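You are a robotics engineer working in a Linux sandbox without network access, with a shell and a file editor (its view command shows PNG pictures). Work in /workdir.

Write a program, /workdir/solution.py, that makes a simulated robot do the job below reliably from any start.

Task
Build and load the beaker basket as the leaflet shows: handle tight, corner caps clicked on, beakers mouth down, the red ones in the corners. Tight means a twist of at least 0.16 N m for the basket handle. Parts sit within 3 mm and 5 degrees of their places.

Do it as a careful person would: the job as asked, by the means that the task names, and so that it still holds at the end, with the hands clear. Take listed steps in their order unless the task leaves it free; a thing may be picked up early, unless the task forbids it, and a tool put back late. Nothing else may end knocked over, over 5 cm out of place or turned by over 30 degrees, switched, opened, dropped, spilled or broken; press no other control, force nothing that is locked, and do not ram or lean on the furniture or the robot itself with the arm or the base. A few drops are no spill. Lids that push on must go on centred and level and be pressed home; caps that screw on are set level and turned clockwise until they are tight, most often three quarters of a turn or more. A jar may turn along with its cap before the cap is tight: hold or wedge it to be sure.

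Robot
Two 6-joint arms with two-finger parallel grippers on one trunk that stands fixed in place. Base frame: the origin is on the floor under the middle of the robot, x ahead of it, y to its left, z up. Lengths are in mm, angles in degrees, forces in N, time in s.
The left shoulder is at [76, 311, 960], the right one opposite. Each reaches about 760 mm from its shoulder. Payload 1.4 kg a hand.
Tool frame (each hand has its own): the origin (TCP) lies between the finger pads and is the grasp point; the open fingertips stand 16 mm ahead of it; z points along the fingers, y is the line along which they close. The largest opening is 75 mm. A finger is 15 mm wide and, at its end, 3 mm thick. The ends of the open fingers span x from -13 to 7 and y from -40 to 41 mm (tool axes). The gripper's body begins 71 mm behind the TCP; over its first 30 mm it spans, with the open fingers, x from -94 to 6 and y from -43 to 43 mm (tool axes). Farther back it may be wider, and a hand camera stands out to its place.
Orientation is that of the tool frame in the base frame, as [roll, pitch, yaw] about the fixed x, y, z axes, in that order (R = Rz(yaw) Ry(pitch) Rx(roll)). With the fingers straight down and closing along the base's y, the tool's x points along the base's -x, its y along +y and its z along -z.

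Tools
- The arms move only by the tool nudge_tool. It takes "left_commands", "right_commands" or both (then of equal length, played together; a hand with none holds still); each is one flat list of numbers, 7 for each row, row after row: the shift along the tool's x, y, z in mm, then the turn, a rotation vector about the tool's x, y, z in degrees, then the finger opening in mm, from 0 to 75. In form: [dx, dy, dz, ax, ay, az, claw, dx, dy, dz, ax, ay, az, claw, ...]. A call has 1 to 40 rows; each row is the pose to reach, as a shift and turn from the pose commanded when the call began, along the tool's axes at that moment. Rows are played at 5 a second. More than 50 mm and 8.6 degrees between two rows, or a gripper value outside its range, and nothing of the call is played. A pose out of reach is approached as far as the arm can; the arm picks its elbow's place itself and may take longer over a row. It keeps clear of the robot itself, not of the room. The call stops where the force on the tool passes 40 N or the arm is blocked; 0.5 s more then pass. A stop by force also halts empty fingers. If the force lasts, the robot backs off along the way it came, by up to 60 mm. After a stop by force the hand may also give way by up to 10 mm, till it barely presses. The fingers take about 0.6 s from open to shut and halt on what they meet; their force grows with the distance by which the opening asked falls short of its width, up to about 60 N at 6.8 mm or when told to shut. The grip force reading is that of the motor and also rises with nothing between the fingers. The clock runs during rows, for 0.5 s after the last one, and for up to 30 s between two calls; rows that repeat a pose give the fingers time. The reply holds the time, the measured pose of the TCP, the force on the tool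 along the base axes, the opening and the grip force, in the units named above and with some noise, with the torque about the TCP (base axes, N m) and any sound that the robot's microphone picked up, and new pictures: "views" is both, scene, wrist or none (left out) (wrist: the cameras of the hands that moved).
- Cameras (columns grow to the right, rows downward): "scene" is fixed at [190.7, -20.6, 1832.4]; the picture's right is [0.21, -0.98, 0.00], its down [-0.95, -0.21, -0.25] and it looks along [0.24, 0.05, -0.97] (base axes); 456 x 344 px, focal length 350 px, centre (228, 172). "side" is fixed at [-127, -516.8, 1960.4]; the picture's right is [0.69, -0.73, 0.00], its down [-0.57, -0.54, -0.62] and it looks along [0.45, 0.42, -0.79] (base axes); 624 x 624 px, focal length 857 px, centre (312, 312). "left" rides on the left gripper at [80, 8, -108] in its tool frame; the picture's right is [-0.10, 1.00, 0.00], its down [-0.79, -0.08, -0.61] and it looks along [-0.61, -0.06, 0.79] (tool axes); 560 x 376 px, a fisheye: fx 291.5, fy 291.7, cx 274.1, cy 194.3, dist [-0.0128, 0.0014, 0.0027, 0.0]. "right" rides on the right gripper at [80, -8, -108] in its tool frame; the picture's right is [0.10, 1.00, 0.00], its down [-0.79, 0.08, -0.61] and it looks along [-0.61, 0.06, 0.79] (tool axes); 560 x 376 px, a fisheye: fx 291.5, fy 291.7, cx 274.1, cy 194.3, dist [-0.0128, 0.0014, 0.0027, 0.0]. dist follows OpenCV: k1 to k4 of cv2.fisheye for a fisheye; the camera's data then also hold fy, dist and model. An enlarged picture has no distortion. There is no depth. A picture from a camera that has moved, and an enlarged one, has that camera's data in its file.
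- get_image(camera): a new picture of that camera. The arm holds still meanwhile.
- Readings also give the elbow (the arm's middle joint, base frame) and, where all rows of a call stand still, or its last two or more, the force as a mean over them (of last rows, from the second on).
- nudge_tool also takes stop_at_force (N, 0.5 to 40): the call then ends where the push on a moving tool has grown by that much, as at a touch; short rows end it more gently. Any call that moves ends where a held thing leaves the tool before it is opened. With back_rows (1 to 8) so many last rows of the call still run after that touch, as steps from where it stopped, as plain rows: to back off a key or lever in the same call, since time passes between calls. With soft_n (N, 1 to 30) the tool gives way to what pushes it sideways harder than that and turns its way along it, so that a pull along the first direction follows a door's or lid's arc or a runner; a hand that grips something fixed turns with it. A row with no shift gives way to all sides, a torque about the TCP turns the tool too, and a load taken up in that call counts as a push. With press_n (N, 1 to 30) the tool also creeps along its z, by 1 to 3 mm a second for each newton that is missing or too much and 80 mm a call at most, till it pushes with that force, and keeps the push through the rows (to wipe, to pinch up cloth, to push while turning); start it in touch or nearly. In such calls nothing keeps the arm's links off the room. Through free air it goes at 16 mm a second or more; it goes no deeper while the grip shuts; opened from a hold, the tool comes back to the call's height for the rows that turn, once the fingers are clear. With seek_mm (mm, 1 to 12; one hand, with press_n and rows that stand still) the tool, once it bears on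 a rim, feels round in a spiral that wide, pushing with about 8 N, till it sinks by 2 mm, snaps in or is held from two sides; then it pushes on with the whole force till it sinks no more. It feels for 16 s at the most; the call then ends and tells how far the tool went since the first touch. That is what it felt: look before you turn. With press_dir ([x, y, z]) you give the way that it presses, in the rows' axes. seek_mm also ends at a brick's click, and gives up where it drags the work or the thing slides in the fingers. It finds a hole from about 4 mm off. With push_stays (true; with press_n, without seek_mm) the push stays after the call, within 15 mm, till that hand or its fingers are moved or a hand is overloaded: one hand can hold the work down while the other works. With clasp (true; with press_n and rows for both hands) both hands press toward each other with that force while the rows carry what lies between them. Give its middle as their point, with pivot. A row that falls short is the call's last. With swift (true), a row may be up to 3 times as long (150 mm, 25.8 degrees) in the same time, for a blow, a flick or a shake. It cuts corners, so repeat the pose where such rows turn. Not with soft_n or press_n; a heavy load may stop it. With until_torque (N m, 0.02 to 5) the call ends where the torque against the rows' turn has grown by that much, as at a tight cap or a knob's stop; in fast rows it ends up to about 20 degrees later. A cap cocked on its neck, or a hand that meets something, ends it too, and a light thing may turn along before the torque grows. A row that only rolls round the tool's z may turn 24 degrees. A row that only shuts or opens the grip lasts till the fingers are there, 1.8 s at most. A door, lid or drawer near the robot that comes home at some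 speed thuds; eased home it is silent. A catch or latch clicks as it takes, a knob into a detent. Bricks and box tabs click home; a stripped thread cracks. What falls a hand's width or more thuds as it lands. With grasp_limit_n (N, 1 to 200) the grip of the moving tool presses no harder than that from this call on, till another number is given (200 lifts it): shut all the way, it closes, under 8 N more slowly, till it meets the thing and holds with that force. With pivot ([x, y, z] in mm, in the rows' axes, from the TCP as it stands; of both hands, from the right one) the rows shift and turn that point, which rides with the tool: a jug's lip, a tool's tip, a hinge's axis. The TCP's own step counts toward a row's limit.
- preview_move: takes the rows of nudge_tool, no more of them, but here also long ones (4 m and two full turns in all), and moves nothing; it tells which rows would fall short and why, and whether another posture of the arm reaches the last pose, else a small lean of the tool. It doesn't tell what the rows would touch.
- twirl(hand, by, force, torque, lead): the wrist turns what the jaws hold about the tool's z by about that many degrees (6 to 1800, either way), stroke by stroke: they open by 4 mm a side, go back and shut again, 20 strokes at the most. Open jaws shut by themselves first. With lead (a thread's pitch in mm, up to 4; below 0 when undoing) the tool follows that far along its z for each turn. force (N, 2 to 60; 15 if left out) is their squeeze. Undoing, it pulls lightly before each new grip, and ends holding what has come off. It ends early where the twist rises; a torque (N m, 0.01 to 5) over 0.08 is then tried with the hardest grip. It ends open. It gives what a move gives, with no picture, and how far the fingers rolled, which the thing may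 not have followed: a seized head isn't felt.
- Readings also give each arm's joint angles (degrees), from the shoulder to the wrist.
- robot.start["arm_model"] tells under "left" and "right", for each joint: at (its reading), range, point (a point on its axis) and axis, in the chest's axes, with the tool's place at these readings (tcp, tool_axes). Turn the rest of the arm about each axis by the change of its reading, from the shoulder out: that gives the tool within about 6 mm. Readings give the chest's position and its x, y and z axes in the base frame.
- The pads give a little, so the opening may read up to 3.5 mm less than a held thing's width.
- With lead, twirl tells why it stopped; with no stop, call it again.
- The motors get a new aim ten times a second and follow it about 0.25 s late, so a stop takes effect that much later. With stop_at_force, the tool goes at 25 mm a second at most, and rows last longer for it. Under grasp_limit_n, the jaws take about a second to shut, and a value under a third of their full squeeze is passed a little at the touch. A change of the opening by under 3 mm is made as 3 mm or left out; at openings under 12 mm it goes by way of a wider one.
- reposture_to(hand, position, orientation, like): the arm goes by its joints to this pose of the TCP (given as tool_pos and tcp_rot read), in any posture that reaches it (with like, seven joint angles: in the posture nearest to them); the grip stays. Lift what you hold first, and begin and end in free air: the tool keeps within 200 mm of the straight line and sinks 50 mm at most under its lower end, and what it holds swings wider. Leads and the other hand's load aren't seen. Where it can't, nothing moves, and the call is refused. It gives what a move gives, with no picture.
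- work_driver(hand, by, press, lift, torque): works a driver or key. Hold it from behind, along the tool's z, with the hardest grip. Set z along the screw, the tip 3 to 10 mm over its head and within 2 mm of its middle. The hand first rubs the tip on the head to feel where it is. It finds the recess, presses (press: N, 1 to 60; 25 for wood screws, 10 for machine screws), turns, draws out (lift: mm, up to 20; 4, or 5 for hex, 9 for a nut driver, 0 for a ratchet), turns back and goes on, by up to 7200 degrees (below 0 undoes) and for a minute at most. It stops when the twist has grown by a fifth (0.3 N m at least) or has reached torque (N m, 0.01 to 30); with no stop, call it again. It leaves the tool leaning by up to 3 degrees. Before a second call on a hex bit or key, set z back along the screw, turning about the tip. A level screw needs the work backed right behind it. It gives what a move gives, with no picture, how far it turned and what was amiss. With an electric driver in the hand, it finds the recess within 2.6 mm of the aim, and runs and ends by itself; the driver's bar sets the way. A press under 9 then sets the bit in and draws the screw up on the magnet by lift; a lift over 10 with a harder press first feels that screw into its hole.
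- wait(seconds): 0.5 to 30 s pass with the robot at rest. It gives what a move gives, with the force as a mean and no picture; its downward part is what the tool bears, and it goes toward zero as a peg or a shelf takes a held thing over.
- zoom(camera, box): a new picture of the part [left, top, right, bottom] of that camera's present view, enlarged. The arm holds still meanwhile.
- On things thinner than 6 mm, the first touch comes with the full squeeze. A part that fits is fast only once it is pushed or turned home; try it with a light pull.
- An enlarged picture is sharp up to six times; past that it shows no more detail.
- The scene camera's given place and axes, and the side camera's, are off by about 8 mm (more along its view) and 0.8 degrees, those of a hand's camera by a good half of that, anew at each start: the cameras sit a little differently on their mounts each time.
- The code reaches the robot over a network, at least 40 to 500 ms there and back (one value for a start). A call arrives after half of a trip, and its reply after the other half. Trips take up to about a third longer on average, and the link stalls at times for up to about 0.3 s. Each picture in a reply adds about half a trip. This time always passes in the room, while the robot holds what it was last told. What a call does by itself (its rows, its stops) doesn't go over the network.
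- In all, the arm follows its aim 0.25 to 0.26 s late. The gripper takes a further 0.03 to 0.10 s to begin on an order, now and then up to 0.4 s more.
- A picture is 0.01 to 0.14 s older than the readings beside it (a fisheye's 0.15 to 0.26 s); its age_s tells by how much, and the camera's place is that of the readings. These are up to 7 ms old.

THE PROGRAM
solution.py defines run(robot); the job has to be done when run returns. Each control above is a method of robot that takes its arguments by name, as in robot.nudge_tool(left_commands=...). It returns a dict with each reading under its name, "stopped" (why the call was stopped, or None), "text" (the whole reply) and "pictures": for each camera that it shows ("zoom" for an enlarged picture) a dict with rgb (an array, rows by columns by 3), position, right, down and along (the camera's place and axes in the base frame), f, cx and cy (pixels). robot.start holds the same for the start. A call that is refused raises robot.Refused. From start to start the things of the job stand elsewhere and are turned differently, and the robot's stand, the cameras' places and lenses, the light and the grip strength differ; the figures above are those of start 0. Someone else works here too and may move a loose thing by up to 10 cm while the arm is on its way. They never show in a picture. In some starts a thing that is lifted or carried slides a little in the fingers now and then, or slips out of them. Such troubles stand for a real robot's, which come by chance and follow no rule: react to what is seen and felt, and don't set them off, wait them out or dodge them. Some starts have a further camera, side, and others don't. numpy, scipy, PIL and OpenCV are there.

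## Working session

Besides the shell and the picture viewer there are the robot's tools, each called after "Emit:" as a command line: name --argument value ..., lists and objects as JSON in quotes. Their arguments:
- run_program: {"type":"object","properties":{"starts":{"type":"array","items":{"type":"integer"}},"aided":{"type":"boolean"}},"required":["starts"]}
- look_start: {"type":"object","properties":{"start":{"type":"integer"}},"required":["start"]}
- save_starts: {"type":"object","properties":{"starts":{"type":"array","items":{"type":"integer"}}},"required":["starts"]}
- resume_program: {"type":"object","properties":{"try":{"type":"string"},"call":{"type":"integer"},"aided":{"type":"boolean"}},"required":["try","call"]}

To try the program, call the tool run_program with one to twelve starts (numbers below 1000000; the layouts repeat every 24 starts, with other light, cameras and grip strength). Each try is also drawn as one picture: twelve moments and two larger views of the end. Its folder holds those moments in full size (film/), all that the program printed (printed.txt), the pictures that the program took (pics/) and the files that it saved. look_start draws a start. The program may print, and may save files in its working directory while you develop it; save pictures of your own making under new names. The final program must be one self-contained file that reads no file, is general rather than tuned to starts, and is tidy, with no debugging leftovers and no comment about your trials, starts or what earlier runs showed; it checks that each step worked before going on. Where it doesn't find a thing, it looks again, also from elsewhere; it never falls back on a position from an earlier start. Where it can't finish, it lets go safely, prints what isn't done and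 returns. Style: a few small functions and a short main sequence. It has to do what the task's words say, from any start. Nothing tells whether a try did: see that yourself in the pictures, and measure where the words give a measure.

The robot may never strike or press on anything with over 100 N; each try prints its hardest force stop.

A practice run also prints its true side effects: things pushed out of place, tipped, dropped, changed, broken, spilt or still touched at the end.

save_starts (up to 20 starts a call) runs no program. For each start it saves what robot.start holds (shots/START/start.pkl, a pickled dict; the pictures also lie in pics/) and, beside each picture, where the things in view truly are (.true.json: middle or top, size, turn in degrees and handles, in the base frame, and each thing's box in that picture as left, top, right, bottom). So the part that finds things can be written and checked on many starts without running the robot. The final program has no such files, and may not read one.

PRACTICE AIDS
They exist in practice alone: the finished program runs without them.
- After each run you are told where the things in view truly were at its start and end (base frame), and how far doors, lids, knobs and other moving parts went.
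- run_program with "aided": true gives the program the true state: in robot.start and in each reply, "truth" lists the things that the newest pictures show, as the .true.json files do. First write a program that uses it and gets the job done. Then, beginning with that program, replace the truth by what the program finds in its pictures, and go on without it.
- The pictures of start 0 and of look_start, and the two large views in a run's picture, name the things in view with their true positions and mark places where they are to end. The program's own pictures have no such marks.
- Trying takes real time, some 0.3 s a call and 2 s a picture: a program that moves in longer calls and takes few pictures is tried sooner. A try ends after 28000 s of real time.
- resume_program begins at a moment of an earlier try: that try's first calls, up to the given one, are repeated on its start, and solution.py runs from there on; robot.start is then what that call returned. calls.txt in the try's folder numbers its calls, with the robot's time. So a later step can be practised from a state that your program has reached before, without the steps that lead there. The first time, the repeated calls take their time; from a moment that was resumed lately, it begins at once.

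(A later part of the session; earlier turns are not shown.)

```bash
cd /workdir && cat src/f_arm.py
```

```text
# ---------------------------------------------------------------- an arm

LIMITS = np.array([(-140, 165), (-80, 110), (24, 168), (-84, 84), (8, 172), (-113, 113)], float)
STIFFNESS = np.radians([80, 80, 80, 12, 10, 10]) * 1000
SAG = np.array([0, 1.7, .7, 2.5, 2, 2]) / 1000
PAD = np.array([-1, 0, 9.])
PARK = np.array([-40, 6, 98, 74, 90, -40.])
MODEL_USUAL = np.r_[np.zeros(18), .2, .05]
MODEL_SPREAD = np.r_[[2] * 6, 3, 3, 7, [.4] * 3, 20, 20, 15, .4, .4, 1.5, .1, .05]
FINGER = np.array([(16, 3), (10, 3.4), (4, 4), (-4, 4.8), (-13, 6), (-23, 8.5), (-34, 13), (-46, 20), (-58, 25), (-71, 25)])


def finger_back(z):
    return -7 - .85 * (16 - z)


def hand_shape(opening, T):
    slices = [box(z0, z1, (6 - finger_back(z0)) / 2, thick / 2, (6 + finger_back(z0)) / 2, side * (opening + thick) / 2)
              for (z1, _), (z0, thick) in zip(FINGER, FINGER[1:]) for side in (-1, 1)]
    return Thing('hand', T, slices + [box(-101, -71, 50, 47, -44), box(-190, -101, 32, 32, -44)])


def hand_balls(opening):
    """Balls (x, y, z, radius) that fill the fingers, the gripper and its camera."""
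    balls = [(x, side * (opening + thick) / 2, z - 1.5, thick / 2) for z, thick in FINGER[:-1] for side in (-1, 1)
             for x in np.linspace(6 - thick / 2, finger_back(z) + thick / 2, 5)]
    balls += [(x, y, -86, 17) for x in (-79, -56, -32, -9) for y in (-33, -11, 11, 33)]
    balls += [(-44, 0, z, 34) for z in (-115, -145, -175)] + [(x, 0, -122, 9) for x in (5, 25, 45, 65)]
    return np.array(balls + [(86, y, -118, 19) for y in (-7, 7)], float)


def rod(a, b, half):
    z = unit(b - a)
    y = unit(np.cross(z, X + Y))
    return Thing('link', pose(np.c_[np.cross(y, z), y, z], a), [box(-half, norm(b - a) + half, half, half)])


class Arm:
    """Moves in joint space with its friction made up for, and learns where its hand truly is."""

    def __init__(self, robot, side):
        self.robot, self.side, self.sign = robot, side, 1 if side == 'right' else -1
        self.lens = robot.start['pictures'][side]
        self.foot = np.r_[robot.start['arm_model'][side]['point'][0][:2], robot.start['chest position'][2]]
        self.base, self.model, self.fix, self.sightings = pose(p=self.foot), MODEL_USUAL.copy(), np.eye(4), []
        self.friction = np.array([[.45, 1.3, .8, .9, .8, .8], [.45, 1.5, 1, 1.2, .8, .8]])
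        self.q, self.slack, self.claw, self.held, self.sounds = None, np.zeros(6), 75, None, ''
        self.read(robot.start)
        self.mount = inv(self.nominal(self.q)) @ View(self.lens).told
        self.reset(PARK)

    def nominal(self, q):
        return shifted(links(q, self.sign)[0], self.foot)

    def read(self, reply):
        """Takes the joint angles from a reply, sharpened by the places of tool and elbow."""
        q = np.array(reply[self.side + '_joint angles'])[JOINTS]
        T, points, axes = links(q, self.sign)
        upper = np.cross(axes, points[2] - points) * np.c_[[1, 1, 0, 0, 0, 0]]
        J = np.radians(np.c_[np.cross(axes, T[:3, 3] - points), upper])
        miss = np.r_[reply[self.side + '_tool_pos'] - T[:3, 3], reply[self.side + '_elbow'] - points[2]]
        q += np.linalg.solve(J @ J.T + 9 * np.eye(6), J @ (miss - np.tile(self.foot, 2)))
        if self.q is not None:
            self.slack = np.clip(self.slack + (self.q - q) / .25, -1, 1)
        self.q, self.width, self.reply = q, reply[self.side + '_gripper_width'], reply

    def errors(self, q, slack, model):
        """How far the joints truly stand from their readings: offsets, play and sag."""
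        T, points, axes = links(q, self.sign)
        middle = T[..., None, :3, 3] + (T[..., :3, :3] @ (-40, 0, -85))[..., None, :]
        lever = np.cross(middle - points, axes)[..., 2]
        return model[:6] + np.r_[model[18], [model[19]] * 5] * slack + SAG * lever

    def stand(self, model):
        return nudged(self.base, model[12:18], np.zeros(3))

    def camera(self, q, slack, model):
        T = links(q + self.errors(q, slack, model), self.sign)[0]
        return self.stand(model) @ T @ self.mount @ pose(rot(model[9:12]), model[6:9])

    def chain(self, q):
        """True tool pose, joint points and joint axes at joint readings q."""
        T, points, axes = links(q + self.errors(q, self.slack, self.model), self.sign)
        stand = self.fix @ self.stand(self.model)
        return stand @ T, apply(stand, points), axes @ stand[:3, :3].T

    @property
    def tool(self):
        return self.chain(self.q)[0]

    def solve(self, T):
        q = solve_links(inv(self.fix @ self.stand(self.model)) @ T, self.sign)
        return q - self.errors(q - self.model[:6], self.slack, self.model)

    def jacobian(self, q, point):
        """Shift of a point of the hand (mm) and turn (degrees) for a degree of each joint."""
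        _, points, axes = self.chain(q)
        return np.c_[np.radians(np.cross(axes, point - points)), axes].T

    def bodies(self):
        T, points, _ = self.chain(self.q)
        return [hand_shape(self.width, T)] + [rod(a, b, 36) for a, b in zip(points[1:4], points[2:5])]

    def learn(self, view, known):
        """Fits joint errors, camera mount and base to all sightings of the basket."""
        doubt = inv(known + 1e-6 * np.eye(6)) + np.diag(np.square([.4, .4, .4, .1, .1, .1]))
        self.sightings.append((self.q, self.slack, view.pose, np.linalg.cholesky(inv(doubt)).T))
        q, slack, seen, white = map(np.array, zip(*self.sightings))

        def misses(model):
            D = seen @ inv(self.camera(q, slack, model))
            return (white @ np.c_[D[:, :3, 3], rotvec(D[:, :3, :3])][..., None])[..., 0]

        for _ in range(3):
            miss = misses(self.model)
            weight = np.repeat(1 / (1 + (norm(miss) / 6) ** 2 * (len(q) > 5)), 6)
            J = np.array([(miss - misses(self.model + .01 * e)).ravel() * 100 for e in np.eye(20)])
            self.model += np.linalg.solve(J * weight @ J.T + np.diag(MODEL_SPREAD ** -2.),
                                          J @ (weight * miss.ravel()) + (MODEL_USUAL - self.model) / MODEL_SPREAD ** 2)
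        self.fix = view.pose @ inv(self.camera(self.q, self.slack, self.model))

    def picture(self, points):
        """An enlarged picture from the hand's camera that spans these points as far as it can."""
        C = self.fix @ self.camera(self.q, self.slack, self.model)
        Q = apply(inv(C), points)
        angle = np.minimum(np.arctan2(norm(Q[:, :2]), Q[:, 2]), .75)
        uv = (self.lens['cx'], self.lens['cy']) + self.lens['f'] * angle[:, None] * unit(Q[:, :2])
        view = zoom(self.robot, self.side, uv)
        view.pose, view.screens = C, [hand_shape(self.width, self.tool)]
        return view

    def reset(self, q):
        """Makes q the commanded posture, whatever was commanded before."""
        T = self.nominal(q)
        angles = Rotation.from_matrix(T[:3, :3]).as_euler('xyz', degrees=True)
        try:
            self.read(self.robot.reposture_to(hand=self.side, position=T[:3, 3].tolist(), orientation=angles.tolist(),
                                              like=np.insert(q, 2, 0).tolist()))
            self.sent = np.array(q)
        except self.robot.Refused:
            self.sent = self.q

    def send(self, commands, **options):
        """Plays joint commands, five a second."""
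        commands, rows = np.vstack([self.sent, commands]), []
        commands[1:] = np.clip(commands[1:], LIMITS[:, 0] - (3, 3, 7, 3, 3, 3), LIMITS[:, 1] + 3)
        T = self.nominal(commands)
        D = inv(T[:-1]) @ T[1:]
        for a, b, parts in zip(commands, commands[1:], np.maximum(norm(D[:, :3, 3]) / 44, norm(rotvec(D[:, :3, :3])) / 7.8)):
            rows += list(np.linspace(a, b, int(parts) + 2)[1:])
        for part in np.array_split(rows, (len(rows) - 1) // 40 + 1):
            D = inv(self.nominal(self.sent)) @ self.nominal(part)
            steps = np.c_[D[:, :3, 3], rotvec(D[:, :3, :3]), np.full(len(D), self.claw)]
            reply = self.robot.nudge_tool(**{self.side + '_commands': steps.ravel().tolist()}, **options)
            self.read(reply)
            self.sent = part[-1]
            self.sounds += reply.get('heard', '')
            if reply['stopped'] or 'out of reach' in reply['text']:
                self.reset(self.q)
                raise Trouble(reply['stopped'] or 'a pose was out of reach')

    def drag(self, steps):
        """What the commands have to lead by for the joints to move by these steps."""
        return np.sign(steps) * np.where(steps > 0, *self.friction)

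    def lead(self, q, force, point=PAD):
        """What the commands have to lead by for a point of the tool to push with a force."""
        return np.degrees(force @ self.jacobian(q, apply(self.chain(q)[0], point))[:3]) / STIFFNESS

    def glide(self, path, pace=1., force=None, **options):
        """Follows joint waypoints from where the arm stands, pushing with a force on the way."""
        path = np.vstack([self.q, path])
        shift = norm(np.diff(self.nominal(path)[:, :3, 3], axis=0))
        length = np.r_[0, np.cumsum(np.maximum(np.abs(np.diff(path, axis=0)).max(1) / 6, shift / 36) + 1e-6)]
        share = np.linspace(0, 1, int(1.2 * length[-1] / pace) + 4)
        share -= .13 * np.sin(2 * np.pi * share)
        rows = np.array([np.interp(share * length[-1], length, joint) for joint in path.T]).T
        drag = self.drag(np.diff(rows, axis=0)) * (np.ptp(path, axis=0) > .08)
        commands = rows[1:] + drag + (0 if force is None else np.array([self.lead(q, force) for q in rows[1:]]))
        self.send([*commands, commands[-1], rows[-1]], **options)
        if pace == 1:
            for j in np.flatnonzero(np.abs(rows[-1] - rows[-4]) > 1):
                way = int(drag[-1, j] < 0)
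                lag = np.clip((rows[-1] - self.q)[j] * np.sign(drag[-1, j]), -.6, .6)
                self.friction[way, j] = np.clip(self.friction[way, j] + .25 * lag, .1, 3)

    def line(self, goals, pace=1., **options):
        """Takes the tool straight to a pose, or through several."""
        stops = [self.tool, *np.reshape(goals, (-1, 4, 4))]
        path = self.solve(np.array([nudged(A, t * offset(B, A, A[:3, 3]), A[:3, 3])
                                    for A, B in zip(stops, stops[1:]) for t in np.linspace(.2, 1, 5)]))
        if reachable(path[-1]) < -2:
            raise Trouble('a place is out of reach')
        self.glide(path[reachable(path) > -6], pace, **options)

    def align(self, goal, point, within, yaw=0., level=3.):
        """Brings the tool to a pose till a point that it carries is within so many mm of its place, seen from above.

        The last millimetres are left to the wrist, and the height to the shoulder: their steps are the finest.
        """
        weights, spare = np.array([1, 1, .4, .3, .3, .3 + yaw]), np.zeros(6)
        for attempt in range(9):
            here = apply(self.tool @ inv(goal), point)
            miss, leeway = offset(goal, self.tool, here), within * (1 + attempt / 10)
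            if norm(miss[:2]) < leeway and abs(miss[5]) * yaw < leeway and abs(miss[2]) < level and norm(miss[3:5]) < 1.8:
                return
            if norm(miss[:2]) > 6 or abs(miss[2]) > 9 or norm(miss[3:5]) > 1.8:
                self.line(goal, .5)
                if norm(miss[:3]) > 10 and norm(apply(self.tool @ inv(goal), point) - here) < 1.5:
                    raise Trouble('something is in the way of the hand')
                continue
            J = self.jacobian(self.q, here) * (0, abs(miss[2]) > level - .4, 0, 1, 1, 1)
            step = np.linalg.lstsq(J * weights[:, None], miss * weights)[0]
            ask, before = (step + spare * (spare * step > 0)) * (np.abs(step) > .1), self.q
            self.glide(self.q + ask, .5)
            spare = np.clip(ask - (self.q - before), -.4, .4) * (np.abs(self.q - before) < .15)

    def push(self, force, point, sweep=np.zeros((3, 3))):
        """Pushes with a point of the tool, adds these side forces one after the other, and eases off."""
        onward = np.linalg.solve(self.jacobian(self.q, apply(self.tool, point)), np.r_[unit(force), 0, 0, 0])
        lead = self.lead(self.q, force, point) + self.drag(onward) * np.minimum(np.abs(onward) / .04, 1) * (0, 1, 0, 0, 0, 0)
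        ramp = np.linspace(0, 1, int(norm(force) / 4) + 3)[1:, None]
        ease = np.linspace(1, 0, int(norm(force) / 10) + 2)[1:, None]
        self.send(self.q + np.vstack([ramp * lead, [lead + self.lead(self.q, side, point) for side in sweep], ease * lead]))

    def rise(self, height):
        """Takes the fingers straight up to a height, or as far as they get; what they hold may hang 35 mm lower."""
        low = self.tool[2, 3]
        if self.held:
            low = min(low, apply(self.tool @ self.held[0], np.vstack(self.held[1].hulls))[:, 2].min() + 35)
        goals = shifted(self.tool, np.linspace(0, height - low, 9)[1:, None] * Z)
        goals = goals[reachable(self.solve(goals)) > -1]
        if height > low + 5 and len(goals):
            self.line(goals[-1], .6)

    def holds(self):
        return self.held is not None and self.width > 1.5

    def grip(self, opening, limit=200):
        self.claw = opening
        self.send([self.sent] * 2, grasp_limit_n=limit)

    def clearance(self, q, opening, things, load=None, table=True):
        """Least room between the arm in postures q and the table or the things; load is (pose in hand, thing)."""
        T, points, _ = self.chain(np.atleast_2d(q))
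        balls = hand_balls(opening)
        if load:
            skin = apply(load[0], np.vstack([load[1].skin(), np.vstack(load[1].hulls)[::5 if load[1].round else 1]]))
            balls = np.vstack([balls, np.c_[skin, np.zeros(len(skin))]])
        P = np.concatenate([apply(T, balls[:, :3]), points[:, 3:5], points[:, 2:4].mean(1, keepdims=True)], 1)
        radius = np.broadcast_to(np.r_[balls[:, 3], 40, 40, 40], P.shape[:2])
        room = P[..., 2] - radius if table else np.full(radius.shape, 25.)
        for thing in things:
            corners = thing.points()
            near = ((P > corners.min(0) - 65) & (P < corners.max(0) + 65)).all(-1) & (P[..., 2] - radius < corners[:, 2].max() + 25)
            room[near] = np.minimum(room[near], thing.distance(P[near]) - radius[near])
        return np.minimum(room.min(1), 25)

    def travel(self, goal, things):
        """Goes to a posture, as high over the things as it takes; away from both ends it keeps more room."""
        self.fix, trials = np.eye(4), []
        heights = self.chain(np.array([self.q, goal]))[0][:, 2, 3]
        for height in (0, 130, 170, 210, 250, 300):
            a, b = np.maximum(height - heights, 0)[:, None] / 7.5 * (0, -1, 0, 1, 0, 0) + (self.q, goal)
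            path = np.clip(np.vstack([np.linspace(self.q, a, 5), np.linspace(a, b, 30), np.linspace(b, goal, 5)]), *LIMITS.T)
            room = self.clearance(path, max(self.width, 0), things, self.held)
            gone = np.r_[0, np.cumsum(norm(np.diff(self.nominal(path)[:, :3, 3], axis=0)))] / 5
            need = np.minimum(np.minimum(room[0] + gone, room[-1] + gone[-1] - gone), 22) - 2
            trials.append(((room - need).min(), room, path))
            if trials[-1][0] >= 0:
                break
        _, room, path = max(trials, key=lambda trial: trial[0])
        if room.min() < min(room[0], room[-1], 7) - 2:
            raise Trouble('no free way')
        self.glide(path)


def reachable(q):
    """Degrees that the postures keep from the joints' limits; below 0 where they are beyond."""
    return np.minimum(q - LIMITS[:, 0], LIMITS[:, 1] - q).min(-1)


def zoom(robot, camera, uv):
    size = np.array(robot.start['pictures'][camera]['rgb'].shape[1::-1])
    low = np.clip(uv.min(0) - 6, 0, size - 50)
    high = np.clip(uv.max(0) + 6, low + 50, size)
    return View(robot.zoom(camera=camera, box=[int(v) for v in (*low, *high)])['pictures']['zoom'])
```

```bash
cd /workdir && cat src/h_cell.py src/g_plan.py
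```

```text
# ---------------------------------------------------------------- the work cell

def around(centre, half, height=0):
    return np.array([(a * half, b * half, z) for a, b in CORNERS + SIDES for z in (0, height)]) + centre


class Cell:
    """The two arms, the fixed cameras and what is known of the things on the table."""

    def __init__(self, robot):
        self.robot, self.rng = robot, np.random.default_rng(0)
        self.arms = [Arm(robot, 'right'), Arm(robot, 'left')]
        self.cameras, self.loose, self.built, self.clicked, self.tight = {}, [], [], [], False
        self.basket, self.places = Thing('basket'), leaflet_places()

    def things(self, but=None):
        return [thing for thing in [self.basket, LEAFLET] + self.built + self.loose if thing is not but]

    def part_at(self, place):
        return next((thing for thing in self.built if norm(thing.centre - place.centre) < 15), None)

    def undone(self):
        """The places that still need work, in their order."""
        return [place for place in self.places if not self.part_at(place) or place.kind == 'black' and not self.tight]

    def book(self, thing, place):
        """Counts a loose thing as built in if it sits in this place, a cap only if it has clicked there."""
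        if sits(thing, place) and (place.kind != 'green' or place in self.clicked):
            self.loose.remove(thing)
            self.built.append(thing)

    def within_basket(self, thing):
        return np.abs(apply(inv(self.basket.pose), thing.centre)[:2]).max() < POST + 5

    def park(self, but=None):
        for arm in self.arms:
            if arm is not but and np.abs(arm.q - PARK).max() > 5:
                arm.travel(PARK, self.things())

    def fixed_view(self, camera, points, to_basket=None):
        whole = View(self.robot.start['pictures'][camera])
        to_basket = self.cameras[camera] if to_basket is None else to_basket
        whole.pose = to_basket @ whole.told
        view = zoom(self.robot, camera, whole.px(points))
        view.pose = to_basket @ view.told
        view.screens = [body for arm in self.arms for body in arm.bodies() if self.cameras]
        return view

    def register(self, camera, to_basket, half):
        """Finds the basket from a fixed camera; the first that sees it gives the arms their first guess."""
        view = self.fixed_view(camera, around(0, half), to_basket)
        if not find_basket(view, 1, half + 50):
            return False
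        view = self.fixed_view(camera, around(0, 115, RIM), view.pose @ inv(view.told))
        match_basket(view, (3, 2, 1.5, 1), [20, 20, 20, 1, 1, 1])
        self.cameras[camera] = to_basket = view.pose @ inv(view.told)
        if len(self.cameras) == 1:
            R = turn(2, rotvec(to_basket[:3, :3])[2])
            for arm in self.arms:
                arm.base = pose(R, R @ (arm.foot - inv(to_basket)[:3, 3]))
        return True

    def register_cameras(self):
        areas = [((480, 0), 250)] + [((x, y), 160) for x in (480, 380, 600) for y in (0, -170, 170)]
        for camera in [name for name in ('scene', 'side') if name in self.robot.start['pictures']]:
            guesses = [(T, half) for T in self.cameras.values() for half in (150, 220)]
            for to_basket, half in guesses or [(pose(p=-np.r_[middle, TABLE_GUESS]), half) for middle, half in areas]:
                if self.register(camera, to_basket, half):
                    break
        if not self.cameras:
            raise Trouble('the basket was not found')

    def vantages(self, arm, target, low, high, tilts=(0, 45), count=600):
        """Postures, well over the things, from which the hand's camera has the target in view."""
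        draw = self.rng.uniform
        R = aim(draw(-100, 100, count), draw(*tilts, count), draw(-20, 20, count))
        ray = unit(np.c_[draw(-.3, .3, count), draw(-.45, -.1, count), np.ones(count)])
        ray = (R @ arm.mount[:3, :3] @ ray[..., None])[..., 0]
        eye = target + ray * (draw(low, high, count) / np.minimum(ray[:, 2], -.01))[:, None]
        T = pose(R, eye - R @ arm.mount[:3, 3])
        q = arm.solve(T)
        q = q[(reachable(q) > 3) & (ray[:, 2] < -.55) & (T[:, 2, 3] > 150) & (T[:, 0, 3] < 70) & (q[:, 1] > 5)
              & (q[:, 0] > -30) & (q[:, 0] < 60) & (np.abs(q[:, 4] - 90) < 50)]
        return q[arm.clearance(q, 75, self.things()) > 20] if len(q) else q

    def calibrate(self, arm):
        """Shows the basket to the hand's camera in postures that differ as much as they can."""
        self.park(but=arm)
        choice = self.vantages(arm, np.zeros(3), 190, 290, count=3000)
        tour = [np.median(choice, 0)]
        for _ in range(12):
            tour.append(choice[np.min([norm((choice - q) / choice.std(0)) for q in tour], 0).argmax()])
        first, spare = tour[1:8], tour[8:]
        for q in [choice[norm(choice - tour[0]).argmin()]] + sorted(first, key=lambda q: q[5]) + spare:
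            arm.travel(q, self.things())
            view = arm.picture(around(0, 105 if arm.sightings else 125, RIM))
            found = find_basket(view, 6)
            if found:
                arm.learn(view, found[0])
            if len(arm.sightings) >= 8:
                return
        raise Trouble(f'the {arm.side} hand could not get its bearings')

    def overview(self, arm, target, half=170):
        """A wide picture of a part of the table from a hand's camera."""
        self.park(but=arm)
        choice = self.vantages(arm, np.r_[target, 0], 290, 380, tilts=(-25, 5))
        if not len(choice):
            return []
        arm.travel(choice[norm((choice - choice.mean(0)) / (choice.std(0) + 1)).argmin()], self.things())
        return [self.hand_view(arm, around(np.r_[target, 0], half, 60))]

    def table_views(self, *strips):
        return [self.fixed_view(camera, around((15, y, 0), 215, 70)) for camera in self.cameras for y in strips]

    def missing(self, kind):
        return COUNTS[kind] - sum(thing.kind == kind for thing in self.loose + self.built)

    def seek(self, views, fallen):
        for kind in COUNTS:
            while self.missing(kind) > 0 and (thing := search(kind, views, self.things(), fallen)):
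                self.loose.append(thing)
        for thing in self.loose:
            refit(thing, views, self.things(thing), (4, 3), resting_spread(thing, 10))

    def check_place(self, views, place):
        """Looks whether a part stands in the place that was worked on last."""
        thing = Thing(place.kind, place.pose)
        if not self.part_at(place) and refit(thing, views, self.things(), (4, 3, 2), resting_spread(thing, 3))[0] > .55:
            self.loose.append(thing)
            self.book(thing, place)

    def survey(self):
        """Finds all loose things anew, looking from more places while some are missing."""
        views = []
        self.follow_basket()
        for targets in ([(30, -210), (30, 210)], [(-130, -60), (130, 60)], [(130, -130), (-100, 230), (0, -1)]):
            for target in targets:
                views += self.overview(self.arms[int(target[1] > 0)], target)
            self.park()
            self.loose, seen = [], views + self.table_views(-150, 160)
            self.check_place(seen, self.undone()[0])
            for fallen in (False, True):
                self.seek(seen + self.table_views(*[280] * fallen), fallen)
                if not any(self.missing(kind) for kind in COUNTS):
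                    return

    def inspect(self):
        """Looks at the beakers in the basket; those that don't sit well count as loose again."""
        self.park()
        views = self.follow_basket()
        views = self.overview(self.arms[0], self.basket.pose[:2, 3], 125) + views
        for place in self.places:
            thing = self.part_at(place)
            if thing and place.kind in ('red', 'blue'):
                share, length = refit(thing, views, self.things(thing), (5, 3, 2, 1.5), resting_spread(thing, 3))
                if length > 20 and (share < .3 or not sits(thing, place)):
                    self.built.remove(thing)
                    self.loose.append(thing)

    def follow_basket(self):
        """Moves the basket, with all that is in it, to where the fixed cameras have it; gives their views."""
        was = self.basket.pose
        views = [self.fixed_view(camera, around(was[:3, 3], 118, 85)) for camera in self.cameras]
        outside = self.loose + [arm.held[1] for arm in self.arms if arm.held]

        def trial(T, views):
            return locate_basket(views, T, outside + [Thing(thing.kind, T @ inv(was) @ thing.pose) for thing in self.built])

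        T, share = trial(was, views)
        for doubt, reach in ((.65, 18), (.4, 108)):
            if share < doubt:
                wide = [self.fixed_view(camera, around(was[:3, 3], 220, 85)) for camera in self.cameras] if reach > 50 else views
                found = max((trial(guess, wide) for guess in basket_guesses(wide, was, reach)), key=lambda found: found[1])
                if found[1] > max(share + .1, .5):
                    T, share = found
        push = T @ inv(was)
        if share > .4 and norm(apply(push, self.basket.points()) - self.basket.points()).max() > .8:
            for thing in [self.basket] + self.built + self.places:
                thing.pose = push @ thing.pose
        return views

    def hand_view(self, arm, points):
        """A picture from the hand's camera, set right by as much of the basket as it shows."""
        view = arm.picture(points)
        guess, others = view.pose, self.built + self.loose + ([arm.held[1]] if arm.held else [])
        known, agree = match_basket(view, (4, 2.5, 1.5), [1.5, 1.5, 1.5, .25, .25, .25], self.basket, others)
        if agree.sum() > 60 and agree.mean() > .45 or agree.sum() > 25 and agree.mean() > .55:
            arm.learn(view, known)
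        else:
            view.pose = guess
        view.screens = [hand_shape(arm.width, arm.tool)]
        return view

    def close_views(self, arm, thing):
        points = thing.centre + (thing.points() - thing.centre) * (1 + 25 / thing.radius)
        views = self.follow_basket()
        if not self.within_basket(thing):
            views = [self.fixed_view(camera, points) for camera in self.cameras]
        return [self.hand_view(arm, np.vstack([points, around(thing.centre * (1, 1, 0), 45)]))] + views

    def approaches(self, thing, moved, leaving=False, partners=None, more=()):
        """Each arm's approach to a thing, with the grips that also serve at the other end of the move."""
        others = [*self.things(moved), *more] + [RACK] * thing.round
        allowed = [np.isfinite(partner.cost) for partner in partners] if partners else [True, True]
        return [Approach(arm, thing, others, leaving, some) for arm, some in zip(self.arms, allowed)]

    def free_spots(self, thing, count):
        """The thing at rest in places on the table that have room around them."""
        others, ways, spots = self.things(thing) + [RACK], next(resting_poses(thing.kind, False)), []
        for _ in range(100 * count):
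            spot = Thing(thing.kind, shifted(self.rng.permutation(ways)[0], np.r_[self.rng.uniform(*TABLE), 0]))
            skin = apply(spot.pose, spot.skin())
            if (np.clip(skin[:, :2], *TABLE) == skin[:, :2]).all():
                spots.append((min(other.distance(skin).min() for other in others), spot))
        spots = sorted(spots, key=lambda spot: -min(spot[0], 28))[:count]
        return [spot for room, spot in spots if room > 10]

    def relays(self, thing, place):
        """Moves of a thing to spots on the table, each with what it costs to get on to the place that way."""
        takes, leaves = self.approaches(thing, thing), self.approaches(place, thing, True)
        for spot in self.free_spots(thing, 50 if thing.kind == 'black' else 10):
            move = best_move(takes, self.approaches(spot, thing, True, takes))
            if np.isfinite(move.cost):
                onward = best_move(self.approaches(spot, thing, False, leaves), leaves).cost
                move.cost = 4 + .5 * move.cost + min(onward, 60 + spot.centre[0] / 10)
                yield move

    def early_moves(self):
        """Moves that fetch a cap from behind the basket before the dividers and the handle bar the way."""
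        for cap in self.loose:
            if cap.kind == 'green' and cap.centre[0] > POST:
                now, later = [min(take.cost.min() for take in self.approaches(cap, cap, more=more)) for more in ([], self.places[:5])]
                if later > max(now + 2, 6):
                    return list(self.relays(cap, self.places[5]))
        return []

    def plan(self, place):
        """The best way to bring a loose thing to a place, or else a move that makes the work easier."""
        things = [thing for thing in self.loose if thing.kind == place.kind]
        things = [thing for thing in things if self.within_basket(thing)] or things
        if not things:
            raise Trouble(f'no {NAMES[place.kind]} was found')
        moves = self.early_moves()
        if not moves:
            takes = [take for thing in things for take in self.approaches(thing, thing)]
            moves = [best_move(takes, self.approaches(place, things[0] if len(things) == 1 else None, True))]
            if moves[0].cost > EASY and place.round:
                moves += self.relays(min(takes, key=lambda take: take.cost.min()).thing, place)
        move = min(moves, key=lambda move: move.cost)
        if not np.isfinite(move.cost):
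            raise Trouble(f'no way to bring a {NAMES[place.kind]} to its place')
        return move


def sits(thing, place):
    """Whether a part is in its place, as far as the pictures can tell; they show heights less well."""
    slack = 2.2 if place.kind in ('red', 'blue') else 4
    return norm((thing.centre - place.centre) * (1, 1, .4)) < slack and thing.pose[2, 2] > np.cos(np.radians(4))


def leaflet_places():
    """Where the parts belong, in the leaflet's order; of a kind the far ones come first."""
    places = [Thing('yellow', pose(p=(0, side * SLOT, FLOOR))) for side in (1, -1)]
    places += [Thing('teal', pose(turn(2, 90), (side * SLOT, 0, FLOOR))) for side in (1, -1)]
    places += [Thing('black', pose(p=BOSS * Z))] + [Thing('green', pose(p=(a * POST, b * POST, RIM))) for a, b in CORNERS]
    cells = sorted(CORNERS + SIDES, key=lambda cell: (-cell[0], cell[1]))
    return places + [Thing('red' if a and b else 'blue', pose(p=(a * CELL, b * CELL, FLOOR))) for a, b in cells]


TABLE_GUESS, TABLE, EASY = 745, ((-175, -280), (90, 290)), 12
COUNTS = {'red': 4, 'blue': 4, 'yellow': 2, 'teal': 2, 'green': 4, 'black': 1}
NAMES = {'red': 'red beaker', 'blue': 'blue beaker', 'yellow': 'yellow divider', 'teal': 'teal divider',
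         'green': 'corner cap', 'black': 'handle'}


# ---------------------------------------------------------------- choosing a grip

LIFT, KNOB = 62, 95
WIDTHS = {'yellow': 4, 'teal': 4, 'red': 40, 'blue': 40, 'green': 20, 'black': 31}


def grips(kind):
    """Tool poses in a thing's frame, closing along its y, and what each costs. The handle's socket is a last resort."""
    if kind in ('yellow', 'teal'):
        ways = [((x, 0, z), aim(0, range(-20, 61, 5)), abs(x) / 25 + (z - 42) / 3) for x in (0, -15, 15, -48, 48) for z in (42, 46)]
    elif kind == 'black':
        ways = [((0, 0, KNOB), aim(0, range(-95, 96, 5)), 0)]
        ways += [((0, 0, 8), turn(0, skew) @ aim(0, np.r_[-140:-85:5, 90:145:5]), 20 + abs(skew) / 15) for skew in (0, -15, 15)]
    else:
        ways = [((0, 0, z), aim(0, range(-70, 71, 5)), .7 * k) for k, z in enumerate([12.5] if kind == 'green' else [58, 63])]
    return (np.concatenate([pose(R, point - R @ PAD) for point, R, _ in ways]),
            np.concatenate([np.full(len(R), cost) for _, R, cost in ways]))


def stances(thing):
    """The poses that the thing may be taken to have, by its symmetry; a leaning divider rights itself in the grip."""
    T, up = thing.pose, thing.pose[:3, 2]
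    if thing.round and abs(up[2]) > .8:
        R = turn(2, np.arange(0, 360, 10)) @ turn(0, 0 if up[2] > 0 else 180)
        return pose(R, thing.centre - R @ Z * thing.height / 2)
    if thing.round:
        side = unit(np.cross(Z, up))
        return pose(np.c_[np.cross(side, up), side, up], T[:3, 3]) @ pose(turn(2, np.add.outer([0, 180], [0, -8, 8, -18, 18]).ravel()))
    roll = np.degrees(np.arcsin(T[2, 1]))
    R = turn(0, -roll * (np.array([0, .4, .8]) if abs(roll) > 12 else np.ones(1)))
    return (T @ pose(R, 43 * (Z - R @ Z)) @ pose(turn(2, [[0], [180]]))).reshape(-1, 4, 4)


def rising(T):
    """The way out for a thing in this pose."""
    return np.where(T[..., 2:3, 2] > .8, T[..., :3, 2], Z)


class Approach:
    """How one arm best takes or leaves a thing, for each of its grips: cost, the thing's stance and the opening."""

    def __init__(self, arm, thing, others, leaving, allowed):
        self.arm, self.thing = arm, thing
        grip, self.stances = grips(thing.kind)[0], stances(thing)
        T, up = self.stances[:, None] @ grip, rising(self.stances)[:, None]
        q, high = arm.solve(T), arm.solve(shifted(T, LIFT * up))
        margin = np.minimum(reachable(q), reachable(high))
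        tilt = np.degrees(np.arccos(-T[..., 2, 2].clip(-1, 1)))
        cost = (tilt / 40) ** 2 + 4 / np.maximum(margin + 2, 2) + (q[..., 5] / 110) ** 2 + ((q[..., 4] - 90) / 70) ** 2
        cost += (np.maximum(72 - q[..., 2], 0) / (14 if leaving else 22)) ** 2
        cost += thing.round * (T[..., 2, 1] / .15) ** 2
        able = (margin > 1) & (tilt < 72) & (q[..., 0] > -35) & (q[..., 0] < 75) & allowed
        able &= cost <= np.sort(np.where(able, cost, 99), 0)[min(11, len(cost) - 1)]
        room, opening = np.full(cost.shape, -9.), np.zeros(cost.shape)
        for gap in (5,) if leaving else (10, 6.5, 4, 2.5):
            wide = WIDTHS[thing.kind] + 2 * gap
            todo = able & (room < gap)
            if todo.any():
                stages = [(0, wide), (.2, wide), (.5, wide)] + [(up, WIDTHS[thing.kind] - 2) for up in (.1, .35, .65)]
                free = np.min([arm.clearance(q[todo] + (high - q)[todo] * up, span, others, table=False) for up, span in stages], 0)
                if not leaving:
                    free = np.minimum(free, 1.3 * arm.clearance(q[todo], wide, [thing], table=False))
                free[arm.clearance(q[todo], wide, []) < 1.5] = -9
                opening[todo] = np.where(free > room[todo], wide, opening[todo])
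                room[todo] = np.maximum(free, room[todo])
        cost = np.where(room > -1.5, cost + 12 / np.maximum(room + 1, 1) + 10 * np.maximum(.5 - room, 0), np.inf)
        self.stance = cost.argmin(0)
        best = self.stance, np.arange(len(grip))
        self.cost, self.opening, self.room = cost[best], opening[best], room[best]


class Move:
    """One arm's best way of taking a thing from where it is to a place."""

    def __init__(self, take, leave):
        self.arm, self.thing, self.place = take.arm, take.thing, leave.thing
        poses, cost = grips(self.thing.kind)
        total = cost + take.cost + leave.cost
        k = total.argmin()
        self.cost, self.grip, self.opening = total[k], poses[k], take.opening[k]
        self.start, self.turn = take.stances[take.stance[k]], inv(self.place.pose) @ leave.stances[leave.stance[k]]
        self.rooms = take.room[k], leave.room[k]

    @property
    def end(self):
        return self.place.pose @ self.turn

    def reverse(self):
        """Makes the place that the thing came from its goal."""
        self.place, self.turn = Thing(self.thing.kind, self.start), np.eye(4)


def best_move(takes, leaves):
    return min((Move(take, leave) for take in takes for leave in leaves if take.arm is leave.arm), key=lambda move: move.cost)
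```

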